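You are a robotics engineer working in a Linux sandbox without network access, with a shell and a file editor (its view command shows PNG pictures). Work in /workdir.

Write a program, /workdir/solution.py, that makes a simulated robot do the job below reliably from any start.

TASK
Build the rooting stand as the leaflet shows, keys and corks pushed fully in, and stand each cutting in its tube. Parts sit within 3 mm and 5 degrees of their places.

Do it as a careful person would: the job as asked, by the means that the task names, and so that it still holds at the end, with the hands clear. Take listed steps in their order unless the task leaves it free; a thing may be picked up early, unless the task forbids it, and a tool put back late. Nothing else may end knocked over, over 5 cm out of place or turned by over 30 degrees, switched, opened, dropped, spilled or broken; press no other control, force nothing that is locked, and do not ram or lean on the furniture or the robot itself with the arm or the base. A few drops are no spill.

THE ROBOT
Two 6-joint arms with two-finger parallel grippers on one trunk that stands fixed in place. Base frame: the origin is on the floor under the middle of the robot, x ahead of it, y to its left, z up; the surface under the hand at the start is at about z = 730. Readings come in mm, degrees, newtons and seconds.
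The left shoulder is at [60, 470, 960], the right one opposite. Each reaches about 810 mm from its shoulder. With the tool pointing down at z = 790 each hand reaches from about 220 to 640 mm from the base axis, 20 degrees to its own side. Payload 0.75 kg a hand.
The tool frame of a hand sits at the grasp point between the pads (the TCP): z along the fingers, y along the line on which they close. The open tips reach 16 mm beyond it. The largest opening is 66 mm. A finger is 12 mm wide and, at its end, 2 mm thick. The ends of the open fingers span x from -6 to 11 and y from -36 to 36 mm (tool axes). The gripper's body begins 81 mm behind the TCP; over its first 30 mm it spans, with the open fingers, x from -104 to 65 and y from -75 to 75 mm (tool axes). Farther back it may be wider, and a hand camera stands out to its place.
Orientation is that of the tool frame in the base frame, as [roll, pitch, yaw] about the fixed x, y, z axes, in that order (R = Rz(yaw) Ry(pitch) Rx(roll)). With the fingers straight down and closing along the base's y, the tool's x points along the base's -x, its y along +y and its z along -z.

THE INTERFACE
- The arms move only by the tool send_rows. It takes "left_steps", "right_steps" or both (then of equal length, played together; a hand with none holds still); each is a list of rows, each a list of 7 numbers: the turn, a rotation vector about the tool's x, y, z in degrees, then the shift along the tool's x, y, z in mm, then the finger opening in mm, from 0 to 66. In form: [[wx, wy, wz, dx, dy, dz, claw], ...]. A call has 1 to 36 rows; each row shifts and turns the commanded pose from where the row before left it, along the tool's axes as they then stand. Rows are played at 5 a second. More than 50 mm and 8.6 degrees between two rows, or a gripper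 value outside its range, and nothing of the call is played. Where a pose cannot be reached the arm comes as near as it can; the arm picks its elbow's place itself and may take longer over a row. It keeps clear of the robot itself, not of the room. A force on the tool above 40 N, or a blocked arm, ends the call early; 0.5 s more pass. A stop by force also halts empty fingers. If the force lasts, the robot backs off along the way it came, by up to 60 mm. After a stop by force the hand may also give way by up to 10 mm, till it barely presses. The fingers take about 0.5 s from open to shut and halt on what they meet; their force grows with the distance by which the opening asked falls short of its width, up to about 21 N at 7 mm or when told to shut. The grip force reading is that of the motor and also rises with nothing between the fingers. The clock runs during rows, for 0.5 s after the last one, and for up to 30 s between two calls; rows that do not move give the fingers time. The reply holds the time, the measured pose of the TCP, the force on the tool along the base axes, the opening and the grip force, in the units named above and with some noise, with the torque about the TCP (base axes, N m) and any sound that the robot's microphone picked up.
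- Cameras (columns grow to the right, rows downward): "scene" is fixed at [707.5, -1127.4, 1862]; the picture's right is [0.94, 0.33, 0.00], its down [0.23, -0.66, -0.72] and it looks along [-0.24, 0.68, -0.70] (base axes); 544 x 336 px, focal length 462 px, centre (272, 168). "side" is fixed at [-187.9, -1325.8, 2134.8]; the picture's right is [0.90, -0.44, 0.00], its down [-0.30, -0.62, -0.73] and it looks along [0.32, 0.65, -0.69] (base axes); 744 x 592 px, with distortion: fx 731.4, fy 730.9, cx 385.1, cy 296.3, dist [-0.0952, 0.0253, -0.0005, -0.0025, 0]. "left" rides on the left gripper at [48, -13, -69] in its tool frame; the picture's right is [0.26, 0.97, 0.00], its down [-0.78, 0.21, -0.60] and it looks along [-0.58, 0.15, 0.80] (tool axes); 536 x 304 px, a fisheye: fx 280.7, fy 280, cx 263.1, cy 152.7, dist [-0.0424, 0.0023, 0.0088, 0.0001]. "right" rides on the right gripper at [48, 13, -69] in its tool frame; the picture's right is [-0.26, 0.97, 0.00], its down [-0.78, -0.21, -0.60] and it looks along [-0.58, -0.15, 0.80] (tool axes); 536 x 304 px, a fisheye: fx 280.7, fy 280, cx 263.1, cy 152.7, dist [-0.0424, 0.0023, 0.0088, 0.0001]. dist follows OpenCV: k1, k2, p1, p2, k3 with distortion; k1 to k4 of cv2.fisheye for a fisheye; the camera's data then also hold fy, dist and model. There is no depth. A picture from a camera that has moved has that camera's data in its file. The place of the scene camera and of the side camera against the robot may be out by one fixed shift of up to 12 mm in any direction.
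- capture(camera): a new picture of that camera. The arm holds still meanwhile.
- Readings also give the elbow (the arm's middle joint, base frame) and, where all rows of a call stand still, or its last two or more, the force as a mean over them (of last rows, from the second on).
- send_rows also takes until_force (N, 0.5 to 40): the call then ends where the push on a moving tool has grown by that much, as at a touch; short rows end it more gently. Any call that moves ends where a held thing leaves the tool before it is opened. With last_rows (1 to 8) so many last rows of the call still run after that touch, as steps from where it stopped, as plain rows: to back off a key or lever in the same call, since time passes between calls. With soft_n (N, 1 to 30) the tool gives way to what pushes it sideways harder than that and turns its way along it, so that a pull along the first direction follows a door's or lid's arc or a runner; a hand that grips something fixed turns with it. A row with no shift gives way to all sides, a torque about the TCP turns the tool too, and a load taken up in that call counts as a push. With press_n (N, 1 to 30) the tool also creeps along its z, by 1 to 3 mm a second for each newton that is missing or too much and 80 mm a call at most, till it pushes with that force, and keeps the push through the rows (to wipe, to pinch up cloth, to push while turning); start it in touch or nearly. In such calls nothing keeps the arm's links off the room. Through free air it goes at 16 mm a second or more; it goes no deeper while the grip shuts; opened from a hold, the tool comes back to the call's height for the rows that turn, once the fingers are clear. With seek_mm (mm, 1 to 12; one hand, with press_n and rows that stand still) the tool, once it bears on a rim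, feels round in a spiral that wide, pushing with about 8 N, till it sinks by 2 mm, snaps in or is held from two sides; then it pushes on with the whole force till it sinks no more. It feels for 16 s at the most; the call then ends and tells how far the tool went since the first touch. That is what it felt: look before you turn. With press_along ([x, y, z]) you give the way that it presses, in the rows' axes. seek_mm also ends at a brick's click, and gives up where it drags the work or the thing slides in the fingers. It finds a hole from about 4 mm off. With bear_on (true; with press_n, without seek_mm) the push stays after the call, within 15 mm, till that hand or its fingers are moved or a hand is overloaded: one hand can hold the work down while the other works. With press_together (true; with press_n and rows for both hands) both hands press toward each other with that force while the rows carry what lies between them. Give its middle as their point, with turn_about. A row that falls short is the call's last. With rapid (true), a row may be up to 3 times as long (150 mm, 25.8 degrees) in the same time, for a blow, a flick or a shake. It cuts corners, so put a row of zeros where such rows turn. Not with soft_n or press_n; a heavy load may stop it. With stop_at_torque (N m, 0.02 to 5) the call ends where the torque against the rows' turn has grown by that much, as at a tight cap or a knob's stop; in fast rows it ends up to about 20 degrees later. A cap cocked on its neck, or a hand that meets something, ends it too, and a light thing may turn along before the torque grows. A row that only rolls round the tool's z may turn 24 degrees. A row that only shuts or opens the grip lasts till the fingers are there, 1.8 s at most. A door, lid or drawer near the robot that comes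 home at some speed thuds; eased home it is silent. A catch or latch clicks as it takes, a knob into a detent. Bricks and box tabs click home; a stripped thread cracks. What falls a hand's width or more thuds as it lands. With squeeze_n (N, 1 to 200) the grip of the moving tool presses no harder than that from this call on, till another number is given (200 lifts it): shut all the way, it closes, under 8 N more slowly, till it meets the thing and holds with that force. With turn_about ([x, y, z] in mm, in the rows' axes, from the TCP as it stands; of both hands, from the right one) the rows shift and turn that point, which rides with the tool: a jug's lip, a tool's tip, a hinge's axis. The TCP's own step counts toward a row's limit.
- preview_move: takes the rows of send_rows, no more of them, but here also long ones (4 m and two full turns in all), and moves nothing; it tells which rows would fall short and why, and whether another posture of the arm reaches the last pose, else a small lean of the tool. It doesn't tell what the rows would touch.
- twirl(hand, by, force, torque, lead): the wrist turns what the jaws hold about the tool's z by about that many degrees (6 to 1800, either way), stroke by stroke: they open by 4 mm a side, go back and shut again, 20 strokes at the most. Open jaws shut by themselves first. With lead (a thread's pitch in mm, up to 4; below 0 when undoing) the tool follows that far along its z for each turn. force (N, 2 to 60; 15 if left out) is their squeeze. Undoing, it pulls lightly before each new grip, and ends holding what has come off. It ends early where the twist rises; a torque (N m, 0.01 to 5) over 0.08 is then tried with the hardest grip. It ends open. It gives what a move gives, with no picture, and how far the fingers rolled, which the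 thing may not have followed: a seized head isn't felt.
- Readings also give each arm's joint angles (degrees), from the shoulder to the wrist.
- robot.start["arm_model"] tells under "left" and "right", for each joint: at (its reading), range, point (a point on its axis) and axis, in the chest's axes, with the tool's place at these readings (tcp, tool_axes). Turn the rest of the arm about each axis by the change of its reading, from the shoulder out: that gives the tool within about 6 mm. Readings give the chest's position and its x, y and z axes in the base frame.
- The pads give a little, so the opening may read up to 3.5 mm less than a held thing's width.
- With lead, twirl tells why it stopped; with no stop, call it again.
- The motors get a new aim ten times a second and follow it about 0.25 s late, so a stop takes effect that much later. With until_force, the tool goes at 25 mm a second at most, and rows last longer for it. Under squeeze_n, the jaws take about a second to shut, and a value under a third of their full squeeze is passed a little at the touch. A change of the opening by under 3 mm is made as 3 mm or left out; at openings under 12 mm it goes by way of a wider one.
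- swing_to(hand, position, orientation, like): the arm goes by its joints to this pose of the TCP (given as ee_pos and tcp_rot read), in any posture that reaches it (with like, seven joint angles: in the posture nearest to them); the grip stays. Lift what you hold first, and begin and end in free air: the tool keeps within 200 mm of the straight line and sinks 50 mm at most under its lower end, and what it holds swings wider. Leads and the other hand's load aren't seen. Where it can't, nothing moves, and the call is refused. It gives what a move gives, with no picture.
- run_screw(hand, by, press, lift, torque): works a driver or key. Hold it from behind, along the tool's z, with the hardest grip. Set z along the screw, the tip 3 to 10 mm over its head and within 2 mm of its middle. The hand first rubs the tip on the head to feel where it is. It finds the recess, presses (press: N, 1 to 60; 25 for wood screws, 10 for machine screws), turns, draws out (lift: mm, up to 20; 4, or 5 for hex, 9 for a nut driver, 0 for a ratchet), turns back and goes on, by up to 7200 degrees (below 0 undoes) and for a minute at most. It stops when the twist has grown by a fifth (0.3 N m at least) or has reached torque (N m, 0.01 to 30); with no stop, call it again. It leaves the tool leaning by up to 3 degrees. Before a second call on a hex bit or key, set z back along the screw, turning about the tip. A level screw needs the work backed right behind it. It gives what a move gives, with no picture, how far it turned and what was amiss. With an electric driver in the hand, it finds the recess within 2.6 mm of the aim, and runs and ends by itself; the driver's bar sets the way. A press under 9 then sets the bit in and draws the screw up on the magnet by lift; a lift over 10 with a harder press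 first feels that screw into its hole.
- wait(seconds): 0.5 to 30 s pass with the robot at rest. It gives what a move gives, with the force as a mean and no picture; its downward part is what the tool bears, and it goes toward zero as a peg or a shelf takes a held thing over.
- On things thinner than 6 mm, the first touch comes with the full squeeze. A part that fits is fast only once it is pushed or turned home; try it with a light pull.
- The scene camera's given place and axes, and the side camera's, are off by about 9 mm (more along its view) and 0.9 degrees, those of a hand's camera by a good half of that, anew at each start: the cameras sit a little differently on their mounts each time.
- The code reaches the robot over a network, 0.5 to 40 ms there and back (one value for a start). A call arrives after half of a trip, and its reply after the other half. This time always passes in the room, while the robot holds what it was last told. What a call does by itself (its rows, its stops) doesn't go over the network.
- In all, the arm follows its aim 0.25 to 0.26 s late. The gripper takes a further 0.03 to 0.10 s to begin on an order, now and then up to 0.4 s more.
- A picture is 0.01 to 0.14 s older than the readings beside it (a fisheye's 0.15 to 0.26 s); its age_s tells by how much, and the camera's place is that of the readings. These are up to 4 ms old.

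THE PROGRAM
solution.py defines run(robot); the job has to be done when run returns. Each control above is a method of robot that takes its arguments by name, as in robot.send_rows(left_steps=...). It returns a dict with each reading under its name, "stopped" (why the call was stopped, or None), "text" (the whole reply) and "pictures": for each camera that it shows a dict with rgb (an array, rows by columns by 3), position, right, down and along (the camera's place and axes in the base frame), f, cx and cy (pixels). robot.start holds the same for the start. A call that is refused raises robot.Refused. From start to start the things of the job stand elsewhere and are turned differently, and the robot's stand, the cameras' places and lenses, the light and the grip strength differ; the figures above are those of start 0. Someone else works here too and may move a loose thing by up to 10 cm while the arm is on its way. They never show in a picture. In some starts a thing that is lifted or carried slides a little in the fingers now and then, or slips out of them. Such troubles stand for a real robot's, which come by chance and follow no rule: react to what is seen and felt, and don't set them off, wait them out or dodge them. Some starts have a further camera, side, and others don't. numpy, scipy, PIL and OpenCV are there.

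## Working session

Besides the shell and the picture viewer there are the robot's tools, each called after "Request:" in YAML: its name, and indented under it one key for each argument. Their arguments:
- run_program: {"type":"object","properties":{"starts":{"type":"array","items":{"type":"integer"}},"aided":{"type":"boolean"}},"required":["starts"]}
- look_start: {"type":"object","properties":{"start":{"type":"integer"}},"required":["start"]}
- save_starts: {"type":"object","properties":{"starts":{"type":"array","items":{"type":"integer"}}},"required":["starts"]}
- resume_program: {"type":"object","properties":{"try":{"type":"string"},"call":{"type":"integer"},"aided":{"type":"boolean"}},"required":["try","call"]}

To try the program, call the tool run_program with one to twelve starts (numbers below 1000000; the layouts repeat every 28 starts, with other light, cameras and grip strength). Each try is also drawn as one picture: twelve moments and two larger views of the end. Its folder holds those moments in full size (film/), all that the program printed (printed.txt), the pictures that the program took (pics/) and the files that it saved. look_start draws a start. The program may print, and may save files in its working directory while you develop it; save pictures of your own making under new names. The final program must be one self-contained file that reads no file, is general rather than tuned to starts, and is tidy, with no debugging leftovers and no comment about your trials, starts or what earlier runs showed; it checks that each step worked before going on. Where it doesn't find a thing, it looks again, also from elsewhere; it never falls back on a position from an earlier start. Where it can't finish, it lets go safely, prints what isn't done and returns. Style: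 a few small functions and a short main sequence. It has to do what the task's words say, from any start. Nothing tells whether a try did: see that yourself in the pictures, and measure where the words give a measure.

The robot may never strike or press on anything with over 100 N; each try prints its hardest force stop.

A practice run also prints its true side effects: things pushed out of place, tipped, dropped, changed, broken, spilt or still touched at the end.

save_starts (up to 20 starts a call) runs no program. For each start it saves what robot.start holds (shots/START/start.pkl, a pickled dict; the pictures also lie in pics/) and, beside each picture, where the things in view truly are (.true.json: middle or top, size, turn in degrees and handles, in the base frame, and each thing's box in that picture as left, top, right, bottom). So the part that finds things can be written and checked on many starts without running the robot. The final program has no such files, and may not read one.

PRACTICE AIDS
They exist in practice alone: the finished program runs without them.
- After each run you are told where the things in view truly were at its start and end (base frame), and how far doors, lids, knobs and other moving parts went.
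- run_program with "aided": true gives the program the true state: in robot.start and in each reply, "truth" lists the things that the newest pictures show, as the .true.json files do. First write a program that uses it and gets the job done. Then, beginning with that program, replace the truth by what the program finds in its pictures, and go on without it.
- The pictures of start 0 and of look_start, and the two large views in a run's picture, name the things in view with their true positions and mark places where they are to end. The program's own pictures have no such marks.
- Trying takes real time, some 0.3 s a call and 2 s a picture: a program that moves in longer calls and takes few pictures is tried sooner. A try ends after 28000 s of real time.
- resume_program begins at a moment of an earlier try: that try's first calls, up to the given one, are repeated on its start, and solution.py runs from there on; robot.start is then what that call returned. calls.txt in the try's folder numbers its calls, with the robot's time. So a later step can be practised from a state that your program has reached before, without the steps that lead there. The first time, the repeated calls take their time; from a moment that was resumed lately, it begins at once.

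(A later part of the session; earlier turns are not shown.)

```bash
cd /workdir; sed -n 256,325p runs/029_start183/log.txt | cut -c1-190; echo; sed -n 268,391p runs/029_start186/log.txt | grep -v "grip 66" | cut -c1-190 | head -90
```

```text
[263] plan 0.0000 0
[263]   grip 66 66.0 
[264]   go right [-20. -15. 100.   0.  85.   0.] err [-2.7  0.8  2.5] 
[265]   go left [-47.  22. 117. -91.  23.  14.] err [-1.9  1.5 -4.4] 
[267]   line [ 0.4  0.1 -1.   0.1  0.3 -0. ] F [-5.1  5.8  2.7]  
[269]   line [-1.4  0.1 -0.9 -0.1  0.1 -0.1] F [-4.4  5.2  4.3]  
[270]   line [ 0.3 -1.1  0.8  0.  -0.1 -0. ] F [ 1.7 -1.4 -3.1]  
[271]   grip 0 53.1 
[271] took wide rail m0.42 comfort 0.02 w54 lean 46 left (342,23,94)t45h26
[271]   grip 66 66.0 
[272]   go right [ 30.  49.  64.  57.  91. -27.] err [-2.4  0.6 -2.5] 
[274]   go right [ 90.  59.  43. -55. 102.  -8.] err [ 3.1 -1.   2.4] 
[276] sight [ 1.7  5.7 96.8] z[ 3.  39.8] h-4.2 m0.67 hand [ 0.7  0.7 12.8] base (346,18,1)t0h29 0.74 TRUE rail[ -1.  -8. 100.]t44 
[276] ends [ 1.5 -1.3 53.8] [ 2.  12.7 54.2]
[277]   line [-0.5 -0.3  0.4 -0.3  0.  -0.1] F [-7.9 11.6 -0.1]  
[278]   line [-0.   0.3  0.4 -0.1 -0.1 -0.2] F [ 0.  -1.3 -6.3]  
[278] lifted [  0.1   0.2 124. ] z[-0.1  0.1] h-0.2 TRUE ight[-95.   0.  57.]t0 ight[96.  0. 57.]t0 rail[  0.   1. 129.]t1 
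[279]   go right [-20. -15. 100.   0.  85.   0.] err [-2.3  0.  -0. ] 
[280]   go left [-54.  43.  63. -11.  74. -81.] err [ 1.3 -0.3  3.5] 
[280]   grip 66 66.0 
[281]   go right [ 86.  15. 119. -83.  51.   4.] err [ 0.5 -3.8 -5. ] 
[283]   go right [ 90.  56.  46. -55. 102.  22.] err [ 0.7 -1.9 -1.9] 
[285] sight [ -3.8  -2.3 121.1] z[0.1 0.4] h0.1 m0.62 hand [ 0.8  0.4 12.9] base (347,19,-0)t0h30 0.72 TRUE rail[  4.   3. 125.]t1 
[285] ends [-3.8 -2.2 78.1] [-3.8 -2.4 78.6]
[286]   line [-0.1  0.5  0.9 -0.1 -0.1  0.1] F [ 2.4 -3.1 -6.6]  
[287]   line [-0.1  0.5 -0.3  0.  -0.   0.1] F [ 0.7 -0.9  2.1]  
[288]   line [ 0.5 -0.9 -0.5  0.1  0.1 -0.2] F [-7.3 10.5  0.9]  
[289]   line [-0.3 -0.2  0.3  0.1  0.1 -0.1] F [ 10.5 -13.3  -1.2]  
[290]   line [ 0.1  0.1  2.5 -0.2 -0.2 -0. ] F [ 6.4 -6.7 10.8]  
[291]   line [ 1.2 -1.5  4.1 -0.4 -0.3  0.1] F [-7.7 11.6  2.9]  
[293]   line [-0.  -0.  -0.5 -0.1 -0.1  0. ] F [ 2.3 -1.7  3.3]  
[294]   line [ 0.1  0.5 -0.7  0.2  0.1  0. ] F [-7.   8.4  1.7]  
[294]   grip 66 66.0 
[296] sight [-2.9 -2.  97.6] z[-0.5  0. ] h-0.2 m0.69 hand [ 0.6  0.6 12.5] base (347,19,0)t0h30 0.70 TRUE rail[  3.   3. 102.]t0 
[296] ends [-2.9 -2.3 55.7] [-2.9 -1.7 54. ]
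[297]   line [ 0.8 -0.2  0.3  0.1 -0.3 -0.4] F [ 0.9 -1.6  2.8]  
[298]   line [ 0.7 -0.3  0.2 -0.1 -0.1 -0.1] F [ 4.4 -5.5 -3.1]  
[299]   line [ 2.2  0.3  3.  -0.5 -0.2 -0.1] F [ 7.1 -6.1 10.9]  
[301]   line [ 1.7  0.2  3.7 -0.1 -0.1  0.1] F [ 5.1 -3.4 10.3]  
[302]   grip 66 66.0 
[303]   go right [ 85.  30.  90. -50.  66.  19.] err [ 1.1 -1.6 -3.2] 
[305]   go right [ 28.  52.  64.  56.  90. -60.] err [-1.7 -3.8 -2.3] 
[307] sight [-3.5 -3.6 75.9] z[0.1 0.2] h-0.0 m0.67 hand [ 0.4  0.7 12.7] base (347,18,0)t0h30 0.70 TRUE rail[ 3.  3. 80.]t1 
[307] ends [-3.5 -3.7 32.9] [-3.5 -3.6 33.4]
[308]   line [-0.3 -0.   1.1  0.   0.1  0.2] F [ 0.3 -0.8 -7.2]  
[309]   line [-1.4  0.3  0.3  0.1  0.1  0.2] F [ 10.5 -11.6  -2.7]  
[310]   line [-0.6 -0.6  0.5 -0.1 -0.   0.1] F [-6.5  6.3  1.2]  
[311]   line [-0.4 -0.4  0.7  0.  -0.1 -0.2] F [-8.3 10.4 -0.1]  
[312]   line [ 1.4  0.7  1.5 -0.2 -0.1  0.3] F [ 2.  -1.   6.5]  
[313]   line [ 2.5 -0.5  3.9 -0.2 -0.1  0.8] F [-4.   7.5 10.6]  
[315]   line [ 0.9  0.5 -1.8  0.   0.3  0.2] F [-5.4  7.4  3.4]  
[316]   line [ 1.7  0.2  2.4 -0.1  0.2  0.3] F [-1.   2.1  4.6]  
[316]   grip 66 66.0 
[318] sight [-1.8 -2.8 68.8] z[5.3 0.6] h0.5 m0.77 hand [ 0.9  0.6 12.1] base (347,19,0)t0h30 0.74 TRUE rail[ 1.  3. 73.]t5 
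[318] ends [-2.2 -2.  17.2] [-1.4 -3.7 34.9]
[319]   line [ 1.3 -1.4 -0.4  0.2  0.1  0.2] F [ 0.5 -0.7 -6.5]  
[320]   line [-0.6 -0.9 -1.5 -0.3  0.  -0.1] F [  9.7 -13.1  -3.2]  
[321]   line [ 0.  -0.1 -1.1 -0.2  0.1 -0. ] F [-1.4  1.7 -4.6]  
[322]   line [ 0.6  0.4 -0.5 -0.1  0.  -0. ] F [-2.5  3.6 -3.8]  
[323]   line [-0.2  0.4  1.5 -0.1  0.1  0.2] F [ 2.  -1.9  4.4]  
[324]   line [ 1.3  0.1  2.4 -0.2 -0.3 -0.2] F [-5.7  8.   2.6]  
[325]   line [ 0.7  0.5  1.7 -0.  -0.1  0.2] F [-8.6 11.   1.3]  
[326]   line [ 1.2 -0.1  2.5 -0.2 -0.1 -0.1] F [-1.6  2.4  5.1]  
[327]   line [ 1.5  0.3  2.2 -0.1 -0.2  0.1] F [1.3 0.2 4.1]  
[328]   line [ 1.2  0.6  1.7 -0.1 -0.1  0.2] F [0.2 0.8 3.9]  
[328]   grip 66 66.0 
[329]   go right [ 24.  48.  65.  54.  95. -30.] err [ 1.3 -2.2 -0.6] 
[331]   go right [ 94.  57.  47. -53. 104.  -4.] err [ 0.7 -1.1 -2.3] 
[333] sight [-1.5 -1.1 66. ] z[7.  0.3] h0.3 m0.72 hand [ 1.3  0.5 12.4] base (347,18,-0)t0h29 0.73 TRUE rail[ 1.  2. 70.]t7 
[333] ends [-2.2 -0.5 11.7] [-0.8 -1.6 34.8]

[297] took wide rail m0.70 comfort 0.35 w54 lean 23 left (387,57,68)t23h-150
[298]   go right [ 35.  60.  36.  44.  93. -41.] err [-0.6  1.2 -0.1] 
[300]   go right [ 70.  21. 108. -63.  20. 139.] err [-0.9 -0.  -2.2] 
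[302] sight [-0.5  0.7 68.7] z[-0.2 22.2] h-179.9 m0.71 hand [ 4.9  0.8 14. ] base (387,57,-0)t0h30 0.74 TRUE rail[-1.  3. 73.]t23 
[302] ends [-190.5    0.6   25.6] [189.5   0.8  26.1]
[303]   line [ 0.3  0.3 -0.7 -0.2 -0.3  0. ] F [-8.4 10.  -0.6]  
[304]   line [-0.   1.4 -3.8  0.1  0.2  0.2] F [ 0.7 -0.2 -8.5]  
[304] lifted [  0.7   1.2 116.2] z[ 0.1 -0.2] h-179.8 TRUE ight[-95.  -1.  57.]t0 ight[95.  1. 57.]t0 rail[  1.   2. 121.]t1 
[305]   go right [-20. -15. 100.   0.  85.   0.] err [-2.7 -1.3 -1.3] 
[306]   go left [-51.  41.  65.  -0.  74. -82.] err [-0.9  0.5  0.1] 
[307]   go right [ 86.  38.  78. -64.  74.  -9.] err [-1.3 -1.1 -2.7] 
[309]   go right [  66.   13.  121. -122.   21.  -16.] err [-1.7 -1.6 -6.6] 
[311] sight [  0.6  -3.  119.5] z[-1.1 -0.4] h180.0 m0.71 hand [ 4.4  0.9 14.5] base (387,57,-0)t0h31 0.69 TRUE rail[ -1.  -3. 125.]t1 
[311] ends [-189.4   -3.    74.8] [190.6  -3.   78.6]
[312]   line [ 0.4 -0.2 -0.6 -0.1 -0.  -0.1] F [ 10.6 -14.1  -2.5]  
[313]   line [ 0.   0.5 -0.5  0.1 -0.   0.4] F [1.2 0.1 2. ]  
[314]   line [ 0.3  0.2 -0.9 -0.  -0.1  0.2] F [ 0.9 -0.7  1.8]  
[315]   line [ 0.6 -0.5  2.   0.   0.  -0.2] F [-6.1  6.8 -2.6]  
[316]   line [-0.1 -0.5  0.7 -0.1  0.1 -0. ] F [ 6.6 -8.2 -0.7]  
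[317]   line [-0.2  0.5 -0.3  0.1 -0.  -0. ] F [ 1.  -1.8  3.5]  
[318]   line [-0.4  0.5 -0.5  0.1  0.1 -0. ] F [ 1.4 -2.   2.8]  
[319]   line [ 0.1  0.1 -0.4  0.1  0.1  0. ] F [ 1.7 -2.7  3. ]  
[321] sight [ 0.6 -2.7 97.5] z[ 0.  -0.6] h180.0 m0.72 hand [ 4.5  0.9 14.5] base (387,57,0)t0h31 0.72 TRUE rail[ -1.  -3. 103.]t1 
[321] ends [-189.4   -2.7   54.7] [190.6  -2.8  54.6]
[322]   line [ 0.4 -0.1 -1.   0.3  0.1 -0.2] F [ 2.6 -2.2  2.8]  
[323]   line [-0.4  0.2 -1.  -0.1 -0.1  0.3] F [ 11.1 -12.5  -3.8]  
[324]   line [-0.6  0.3 -0.   0.   0.  -0. ] F [-8.4 10.   0.3]  
[325]   line [-0.3  0.3  1.1  0.   0.   0.1] F [-4.7  4.7  3.9]  
[326]   line [ 0.9 -0.7  3.6 -0.2 -0.2 -0.3] F [ 1.8 -3.1 12.9]  
[328]   line [ 0.9 -0.5  3.9 -0.3 -0.3 -0.2] F [-8.4 11.   6.1]  
[330]   go right [ 80.  27. 109. -90.  47.   8.] err [-0.3 -2.3 -2.7] 
[332]   go right [ 84.  26.  89. -52.  52. 150.] err [-0.5 -0.4 -1.8] 
[334] sight [ 0.1 -4.2 76.9] z[0.1 1.7] h180.0 m0.70 hand [ 5.3  0.7 13.6] base (387,57,0)t0h31 0.70 TRUE rail[-0. -4. 82.]t2 
[334] ends [-189.9   -4.1   34.3] [190.1  -4.2  33.8]
[335]   line [-0.7 -0.2 -0.9  0.   0.1  0. ] F [ 0.5 -0.6 -6.8]  
[336]   line [ 0.6 -0.7  0.3 -0.1  0.   0.2] F [-6.4  7.8 -0.1]  
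[337]   line [-0.4  0.  -1.3  0.1  0.1 -0.1] F [  8.7 -10.3  -5.2]  
[338]   line [-0.   0.   0.  -0.  -0.1 -0.1] F [ 5.7 -6.2 -5. ]  
[339]   line [ 1.  -0.9  1.9 -0.4 -0.3 -0.1] F [ 1.5 -2.9  3.3]  
[340]   line [ 0.7 -1.   3.7 -0.5 -0.3 -0.1] F [ 4.6 -5.4  9.3]  
[342]   line [ 0.1 -0.6  3.9 -0.1 -0.1  0. ] F [ 2.9 -4.3  8.2]  
[345] sight [-0.  -2.8 76.3] z[0.3 0.2] h-179.5 m0.74 hand [ 5.2  0.7 13.5] base (387,56,0)t0h31 0.74 TRUE rail[-1. -3. 81.]t0 
[345] ends [-190.    -3.7   34. ] [190.   -2.   32.9]
[346]   line [-0.6 -0.3  0.5 -0.2  0.  -0. ] F [ 2.6 -3.  -5.8]  
[347]   line [-0.1 -0.5  1.  -0.  -0.3  0. ] F [-4.8  6.6  0.8]  
[348]   line [-1.   0.3 -1.2  0.2  0.1 -0.1] F [-8.2 11.   0.3]  
[349]   line [ 0.1 -0.3  0.2 -0.2 -0.  -0.1] F [ 6.4 -7.7 -4.9]  
[350]   line [-0.1  0.2  1.4 -0.1  0.  -0.1] F [ 2.4 -4.4  4.4]  
[351]   line [ 0.3 -0.3  3.9 -0.2 -0.1 -0.3] F [ 2.6 -2.1 10.9]  
[353]   line [-0.2 -0.8  3.9 -0.2 -0.   0. ] F [-1.1  1.   7.7]  
[355]   go right [ 84.  26.  89. -52.  52. 150.] err [-0.2 -2.5  0.1] 
[357]   go right [ 80.  27. 110. -90.  47.   8.] err [-0.  -0.8 -3. ] 
[359] sight [ 0.5 -3.6 76.1] z[-0.1  0.5] h180.0 m0.65 hand [ 5.1  0.6 14. ] base (387,56,0)t0h31 0.68 TRUE rail[-0. -4. 81.]t1 
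[359] ends [-189.5   -3.5   33. ] [190.5  -3.6  33.5]
[360]   line [-0.6 -0.3 -0.7  0.   0.1  0. ] F [ 0.5  0.1 -6.7]  
[361]   line [-0.6 -0.1 -0.9  0.   0.1  0. ] F [-7.6  9.6  1.1]  
[362]   line [-0.2  0.1 -0.8  0.1  0.   0. ] F [ 3.5 -4.4 -4.5]  
[363]   line [ 0.2 -0.6  1.7 -0.3 -0.3  0. ] F [ 3.2 -3.   6.6]  
[364]   line [ 0.8 -0.9  3.9 -0.2 -0.1  0.3] F [-3.6  3.3  4.6]  
[366]   line [ 0.3 -1.1  4.1 -0.4 -0.2 -0.2] F [-8.2 10.3  4.2]  
[369]   weak anchor 0.63 (387,56,0)t0h31
[369] sight [ 0.4 -3.7 76. ] z[-0.   0.4] h-179.7 m0.66 hand [ 4.8  0.9 14.1] base (387,56,0)t0h31 0.63 TRUE rail[-0. -4. 81.]t0 
[369] ends [-189.6   -4.1   33.2] [190.4  -3.2  33.2]
[370]   line [-0.1 -1.3  0.8 -0.1  0.1  0. ] F [ 1.7 -2.4 -6.6]  
[371]   line [ 0.5 -0.4  1.  -0.2 -0.1  0.1] F [ 4.1 -5.2  1.4]  
[372]   line [-0.9  1.4 -1.   0.4  0.3 -0.1] F [-6.2  9.4  0.1]  
[373]   line [ 0.3  0.1  0.2  0.1 -0.  -0.1] F [-0.3  0.5 -4.1]  
[374]   line [ 0.7 -0.3  0.8 -0.3 -0.2 -0. ] F [ 5.1 -4.8  7. ]  
[375]   line [ 0.9 -0.5  4.1 -0.3 -0.2 -0. ] F [-3.4  4.8  6.6]  
[377]   line [ 0.4 -1.2  4.  -0.4 -0.3 -0.1] F [-9.  10.3  3.9]  
[379]   go right [ 80.  27. 109. -90.  47.   8.] err [-0.5  0.8  0.7] 
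[381]   go right [  89.   29.   98.  -77.   55. -153.] err [ 0.4 -1.1 -0.7] 
[383] sight [ 0.2 -3.9 76.4] z[0.  0.7] h-179.8 m0.69 hand [ 5.2  0.8 13.7] base (387,56,0)t0h31 0.69 TRUE rail[ 0. -4. 81.]t1 
[383] ends [-189.8   -4.3   33.7] [190.2  -3.6  33.6]
[384]   line [ 0.9 -1.3  3.1 -0.5 -0.5 -0. ] F [ 2.5 -3.6 -5.5]  
[385]   line [-0.2 -0.1  0.6 -0.1 -0.   0. ] F [-6.   6.6  0.2]  
[386]   line [ 1.  -1.3  1.3 -0.4 -0.2  0.1] F [0.1 0.3 3.1]  
[387]   line [ 1.  -1.2  3.7 -0.4 -0.3  0.1] F [-1.8  2.8  7.9]  
[389]   line [ 0.4 -1.7  4.  -0.4 -0.3 -0.3] F [-9.5 11.8  4.6]  
[392] sight [ 0.1 -3.  76.2] z[ 0.2 -0.1] h179.8 m0.73 hand [ 5.1  0.7 13.6] base (387,56,1)t0h31 0.73 TRUE rail[ 1. -3. 81.]t0 
[392] ends [-189.9   -2.7   33.8] [190.1  -3.4  33.1]
[393]   line [-0.2  0.1 -0.4  0.2  0.  -0. ] F [ 5.  -5.  -5.1]  
[394]   line [-0.3  0.2 -0.1 -0.1 -0.1  0. ] F [ 10.2 -12.3  -2.9]  
[395]   line [ 0.6 -1.5  1.5 -0.3 -0.1 -0.1] F [-9.8 11.   3.1]  
[396]   line [ 0.8 -1.7  3.9 -0.4 -0.2 -0.2] F [ 3.8 -4.2  9.8]  
[398]   line [ 0.4 -0.9  4.  -0.5 -0.3 -0.1] F [-7.8 11.1  4.2]  
[400]   go right [  89.   29.   98.  -77.   55. -153.] err [-0.2 -0.4  0.5] 
[402]   go right [ 77.  14. 109. -57.  44.   3.] err [-0.5  0.3  0.6] 
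[404] sight [ 0.6 -4.1 75.9] z[-0.   0.8] h179.8 m0.71 hand [ 4.8  0.8 14. ] base (387,56,0)t0h31 0.69 TRUE rail[ 0. -4. 81.]t1 
[404] ends [-189.4   -3.8   33. ] [190.6  -4.4  33.2]
```

```bash
cd /workdir; sed -n '563,573p;605,614p;646,654p;687,696p' runs/029_start186/log.txt | cut -c1-190; echo; sed -n '602,611p;643,652p' runs/029_start191/log.txt | cut -c1-190; grep -n -B12 "FAIL the wide rail has been moved" runs/029_start189/log.txt | cut -c1-190;  grep -n -B4 "FAIL the wide rail can't" runs/029_start187/log.txt | cut -c1-190; grep -n "took\|located" runs/029_start187/log.txt | sed -n 5,30p | cut -c1-150
```

```text
[617] located narrow rail (363,102,11)t30h30 TRUE d[ 2. -0.  0.]t150
[618]   grip 54 54.0 
[619]   go left [-40.  28. 116. -63.  21. -11.] err [ 1.8  1.8 -0.4] 
[621]   line [ 1.5  0.4  0.1 -0.1  0.1  0.1] F [-4.   4.7  5.1]  
[623]   line [ 2.9  1.9  4.7 -0.5  0.6  1.2] F [-12.2  17.4  21.3]  
[624]   line [ 2.8  2.   4.6 -0.5  0.6  1.2] F [-10.2  15.3  22. ]  
[625]   line [ 2.8  2.   4.6 -0.5  0.6  1.2] F [-12.   16.6  22.6]  
[626]   line [ 2.9  2.   4.6 -0.4  0.5  1.2] F [-12.9  17.2  22.6]  
[626]   grip 54 54.8 
[627]   line [ 1.3  0.2  2.7 -0.2 -0.2  0.1] F [ 4.7 -5.8 -7.3]  
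[627] FAIL the narrow rail has been moved, or something is in the fingers' way
[668] located narrow rail (362,101,11)t30h30 TRUE d[ 2. -1.  1.]t150
[668] plan 0.0000 0
[669]   grip 54 54.0 
[670]   go left [-31.  37. 105. -61.  47.  -6.] err [-1.  -0.2 -1.8] 
[672]   line [-1.7 -0.6 -0.3  0.1  0.  -0.2] F [-5.4  3.8  3.9]  
[674]   line [ 1.9  4.5  5.5 -0.1  1.3  0.7] F [-13.8  17.8  22.2]  
[675]   line [ 2.   4.5  5.5 -0.1  1.4  0.8] F [-13.7  17.8  22.6]  
[675]   grip 54 54.8 
[676]   line [ 1.  -0.   1.6 -0.2 -0.1  0.1] F [ 7.7 -5.7 -7.6]  
[676] FAIL the narrow rail has been moved, or something is in the fingers' way
[717] located narrow rail (362,101,12)t31h30 TRUE d[ 2. -0.  1.]t150
[717] plan 0.0000 0
[718]   grip 54 54.0 
[720]   go left [-60.  27. 120.  86.  20.   4.] err [-0.7 -2.4  2.1] 
[722]   line [-0.2 -0.2 -1.1  0.1  0.2 -0.1] F [-1.8  5.5  3.9]  
[724]   line [-2.4  2.4  5.1  0.5 -0.6 -0.2] F [-4.1  3.5  7.2] STOP stopped in row 3 (left hand): the force on the tool passed its limit at 40 N (the readings are from after the stop); the 
[724]   grip 54 54.5 stopped in row 3 (left hand): the force on the tool passed its limit at 40 N (the readings are from after the stop); the commanded pose is now the measured one
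[725]   line [-0.5  1.  -0.2  0.1  0.2 -0. ] F [ 2.9 -6.5 -6.6]  
[725] FAIL the narrow rail has been moved, or something is in the fingers' way
[767] located narrow rail (362,101,11)t30h-150 TRUE d[ 2. -0.  0.]t150
[767] plan 0.0000 0
[768]   grip 45.2 44.8 
[769]   go left [ -45.   28.  110.  -13.   23. -154.] err [ 0.8 -0.9 -0.4] 
[771]   line [ 0.3 -0.6  0.1 -0.2  0.  -0. ] F [-5.2  5.1  3. ]  
[773]   line [ 0.3 -0.9  0.6 -0.3 -0.  -0. ] F [-5.7  5.4  3.2]  
[774]   grip 0 24.0 
[774] took narrow rail m0.76 comfort 0.01 w25.2 lean 20 left (361,101,11)t30h-150
[775]   line [ 0.4 -1.2  1.   0.1 -0.  -0.1] F [ 0.3  0.5 -7.6]  
[775] lifted [-0.7 52.4 56.8] z[-0.1 28.8] h-180.0 TRUE ight[-94.  -1.  57.]t0 ight[96.  0. 57.]t0 rail[ 1. -0. 47.]t0 

[645] located narrow rail (342,71,20)t64h-150 TRUE d[-1. -1.  0.]t63
[645] plan 0.0000 0
[646]   grip 28.6 29.0 
[647]   go left [ -35.   39.  126. -126.   56.   66.] err [ 0.4 -0.4  1.4] 
[649]   line [-1.  -0.2 -1.6 -0.   0.3 -0.3] F [-3.7  3.9  4.3]  
[651]   line [ 6.2  6.4  3.8 -0.4  1.7  1.8] F [-11.6  20.3  26.9]  
[652]   line [ 6.5  6.3  3.9 -0.5  1.7  1.9] F [-11.4  18.9  24.8]  
[652]   grip 28.6 29.0 
[653]   line [-0.9  0.8  1.4 -0.3  0.2  0.2] F [ 4.3 -4.1 -8.3]  
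[653] FAIL the narrow rail has been moved, or something is in the fingers' way
[695] located narrow rail (346,69,20)t61h-150 TRUE d[-0. -1.  0.]t61
[695] plan 0.0000 0
[696]   grip 18.6 18.8 
[697]   go left [ -32.   40.  118. -106.   57. -128.] err [-0.4  0.2  1.5] 
[699]   line [-0.1 -0.3 -2.1 -0.2  0.1 -0.2] F [-4.2  3.   5.4]  
[701]   line [ 6.2  6.6  1.5 -0.   1.8  1.5] F [-11.6  19.5  21. ]  
[702]   line [6.4 6.5 1.4 0.1 1.9 1.6] F [-10.7  16.6  18.1]  
[702]   grip 18.6 18.5 
[703]   line [-1.7 -1.1  0.9 -0.3 -0.4 -0.1] F [ 4.8 -4.1 -7.3]  
[703] FAIL the narrow rail has been moved, or something is in the fingers' way
296-[319]   go right [  59.   50.   42.  -15.   92. -136.] err [-2.7  2.4  0.5] 
297-[320] search wide rail ['(380,-49,7)t4h-151 1.43/0.72']
298-[320] located wide rail (380,-49,7)t4h-151 TRUE d[ 2. -1.  2.]t176
299-[321]   grip 64 65.8 
300-[322]   go right [  54.   49.   66.   -2.   68. -154.] err [-0.6  1.1 -0.4] 
301-[324]   line [ 0.2  0.6 -1.2  0.1 -0.   0.3] F [0.3 0.5 3.4]  
302-[326]   line [ 5.3  0.1  4.4  0.3 -0.5  0.4] F [-3.3 -7.8  7.1]  
303-[327]   line [ 5.  -2.3  0.6  0.4 -0.3 -0.6] F [4.1 3.2 6.8]  
304-[328]   line [ 4.8 -2.5  0.7 -0.2  0.1 -0.9] F [-4.8 -9.8  4. ]  
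305-[329]   line [ 4.3 -3.   0.5 -0.  -0.2 -0.8] F [10.3  8.6 -4.3]  
306-[329]   grip 64 65.4 
307-[330]   line [-6.4  3.7 -1.5 -0.1  0.3  0.5] F [ 0.3  0.9 -6.1]  
308:[330] FAIL the wide rail has been moved, or something is in the fingers' way
319-[333]   go right [ 51.   6. 110.  30.  24. 111.] err [0.8 0.9 2.3] 
320-[334] search wide rail ['(383,21,108)t0h31 1.36/0.72']
321-[334] located wide rail (383,21,108)t0h31 TRUE d[ 2. -4.  1.]t180
322-[334] plan 0.0000 0
323:[334] FAIL the wide rail can't be reached
136:[144] located base (521,-15,-0)t0h90 TRUE d[ 1. -3. -0.]t0
142:[151] took base m0.68 comfort 0.19 w24.6 lean 10 right (521,-14,1)t0h90
151:[162] located base (392,16,0)t0h-150 TRUE d[ 3. -3.  0.]t0
160:[169] located upright (519,150,15)t0h90 TRUE d[ 1. -2.  1.]t0
167:[177] took upright m0.62 comfort 0.81 w38 lean 10 left (519,149,14)t0h-90
198:[208] located upright (605,149,14)t0h-90 TRUE d[-1. -3.  1.]t0
206:[217] took upright m0.68 comfort 0.35 w12 lean 20 left (606,149,18)t0h91
236:[246] located wide rail (468,308,8)t0h-1 TRUE d[ 0. -1.  0.]t0
243:[254] took wide rail m0.81 comfort 0.28 w54 lean 0 left (468,307,9)t0h-1
258:[266] located wide rail (431,-45,1)t0h30 TRUE d[ 2. -3.  1.]t180
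288:[302] located wide rail (430,-44,1)t0h30 TRUE d[ 1. -2.  1.]t180
296:[310] took wide rail m0.79 comfort 0.03 w25.2 lean 0 right (431,-44,1)t0h30
309:[322] located wide rail (383,23,108)t0h-149 TRUE d[ 2. -2.  1.]t180
321:[334] located wide rail (383,21,108)t0h31 TRUE d[ 2. -4.  1.]t180
333:[346] located wide rail (383,22,107)t0h-149 TRUE d[ 2. -3. -0.]t180
344:[357] took wide rail m0.73 comfort 0.01 w54 lean 10 right (383,23,110)t0h-149
409:[418] located narrow rail (539,219,7)t0h4 TRUE d[ 0. -1. -1.]t0
416:[427] took narrow rail m0.72 comfort 0.46 w44 lean 0 left (539,218,8)t0h4
430:[440] located narrow rail (422,-36,2)t1h-150 TRUE d[ 1. -2.  2.]t180
460:[476] located narrow rail (422,-37,1)t0h-149 TRUE d[ 1. -3.  1.]t180
467:[483] took narrow rail m0.66 comfort 0.03 w25.2 lean 0 right (423,-36,1)t0h31
480:[495] located narrow rail (387,22,91)t64h-151 TRUE d[ 0. -2. -5.]t117
492:[507] located narrow rail (387,23,95)t57h-149 TRUE d[-0. -2. -0.]t117
500:[517] took narrow rail m0.66 comfort 0.41 w44 lean 64 left (387,24,94)t62h31
```

```bash
cd /workdir; ls runs/029_start191 | grep loc | tail -6; cat w/mo.py; grep -n "FAIL\|stage\|took\|DROP\|lookedfor" runs/029_start184/log.txt | cut -c1-200
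```

```text
d0645_loc0.jpg
d0645_loc1.jpg
d0645_loc2.jpg
d0695_loc0.jpg
d0695_loc1.jpg
d0695_loc2.jpg
import sys,glob,cv2,numpy as np
# mo.py run cols scale patterns...
run=glob.glob(f'/workdir/runs/{sys.argv[1]}*')[0]; cols=int(sys.argv[2]); sc=float(sys.argv[3])
fs=[f for p in sys.argv[4:] for f in sorted(glob.glob(f'{run}/{p}*'))]
ims=[cv2.resize(cv2.imread(f),None,fx=sc,fy=sc,interpolation=cv2.INTER_AREA) for f in fs]
h,w=max(i.shape[0] for i in ims),max(i.shape[1] for i in ims)
ims=[cv2.putText(cv2.copyMakeBorder(i,0,h-i.shape[0],0,w-i.shape[1],0),f.split('/')[-1][:-4],(4,h-6),0,.45,(0,255,255)) for i,f in zip(ims,fs)]
ims+=[0*ims[0]]*(-len(ims)%cols)
cv2.imwrite('/workdir/w/a.png',np.vstack([np.hstack(ims[i:i+cols]) for i in range(0,len(ims),cols)]))
1:[0] ==== stage 0 cpu 0
45:[50] ==== stage 1 cpu 101
67:[73] took tube m0.69 comfort 0.43 w25.6 lean 1 left (287,-19,11)t89h139
101:[109] took base m0.73 comfort 0.37 w24.6 lean 0 left (479,92,-0)t0h7
124:[134] took base m0.71 comfort 0.37 w24.6 lean 0 left (345,59,-0)t0h31
130:[138] ==== stage 2 cpu 130
142:[152] took upright m0.65 comfort 1.00 w38 lean 0 left (469,248,14)t0h89
213:[234] ==== stage 3 cpu 150
226:[249] took upright m0.68 comfort 0.97 w38 lean 0 left (558,247,14)t0h89
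250:[271] ==== stage 4 cpu 156
264:[287] took wide rail m0.82 comfort 0.71 w54 lean 0 left (474,401,9)t0h-1
275:[298] lookedfor wide rail [198.7 270.1   9.2] z[-0.3 -0.6] h162.5 1.48 TRUE ight[95. -0. 57.]t0 ight[-96.   1.  57.]t0 
276:[298] FAIL the wide rail has slipped out of the fingers
312:[343] took wide rail m0.80 comfort 0.85 w54 lean 1 left (475,402,8)t1h-0
316:[345] DROP wide rail (364,98,122)t13h16 [  3.5  13.2 122.4] z[ -0.4 -12.5] h-1.2
326:[354] lookedfor wide rail [ 0.2 69.2 15.7] z[  0.  -28.4] h-0.2 1.48 TRUE ight[96. -1. 57.]t0 ight[-96.   1.  57.]t0 
327:[354] FAIL the wide rail has slipped out of the fingers
365:[401] took wide rail m0.78 comfort 0.01 w13.6 lean 31 left (344,150,14)t30h17
369:[404] DROP wide rail (361,84,118)t7h-163 [ -4.8   1.5 118.2] z[ 0.1 -7.2] h180.0
379:[414] lookedfor wide rail [-5.3  3.7 91.2] z[-10.7  11.2] h1.6 1.48 TRUE ight[93. -1. 57.]t1 ight[-99.   1.  57.]t4 rail[-6.  4. 95.]t165 
380:[414] FAIL the wide rail has slipped out of the fingers
398:[434] took wide rail m0.78 comfort 0.32 w54 lean 11 left (359,88,90)t16h-162
466:[500] ==== stage 5 cpu 252
482:[517] took narrow rail m0.76 comfort 0.76 w44 lean 0 left (473,320,9)t0h-1
486:[519] DROP narrow rail (366,79,117)t9h16 [ -0.8  -4.6 116.4] z[-0.2 -9.3] h-1.0
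496:[529] lookedfor narrow rail [ 13.1 -75.5  57. ] z[29.7 10.7] h-19.5 1.20 TRUE ight[95. -0. 57.]t0 ight[-96.   1.  57.]t0 rail[-0. -1. 47.]t180 
497:[529] FAIL the narrow rail has slipped out of the fingers
534:[576] took narrow rail m0.73 comfort 0.52 w44 lean 7 left (395,-12,5)t7h-169
538:[578] DROP narrow rail (369,97,123)t1h17 [  6.5  11.  123.1] z[0.  0.8] h0.1
548:[588] lookedfor narrow rail [  7.5  11.2 108.7] z[0.1 0.6] h-0.6 1.20 TRUE ight[95. -0. 57.]t0 ight[-96.   1.  57.]t0 rail[-0. -1. 47.]t180 rail[  8.  10. 112.]t0 
549:[588] FAIL the narrow rail has slipped out of the fingers
568:[610] took narrow rail m0.75 comfort 0.15 w44 lean 10 left (369,95,107)t0h-164
```

```bash
cd /workdir; mkdir -p w/t; rm -f w/t/*; cp runs/029_start191/d0645_loc*.jpg w/t/; cp runs/029_start186/d0617_loc*.jpg w/t/; python3 - <<'E'
import cv2,glob,numpy as np
ims=[cv2.resize(cv2.imread(f),None,fx=.62,fy=.62,interpolation=cv2.INTER_AREA) for f in sorted(glob.glob('/workdir/w/t/*'))]
cv2.imwrite('/workdir/w/a.png',np.vstack([np.hstack(ims[:3]),np.hstack(ims[3:])]))
E
```

```text
(no output)
```

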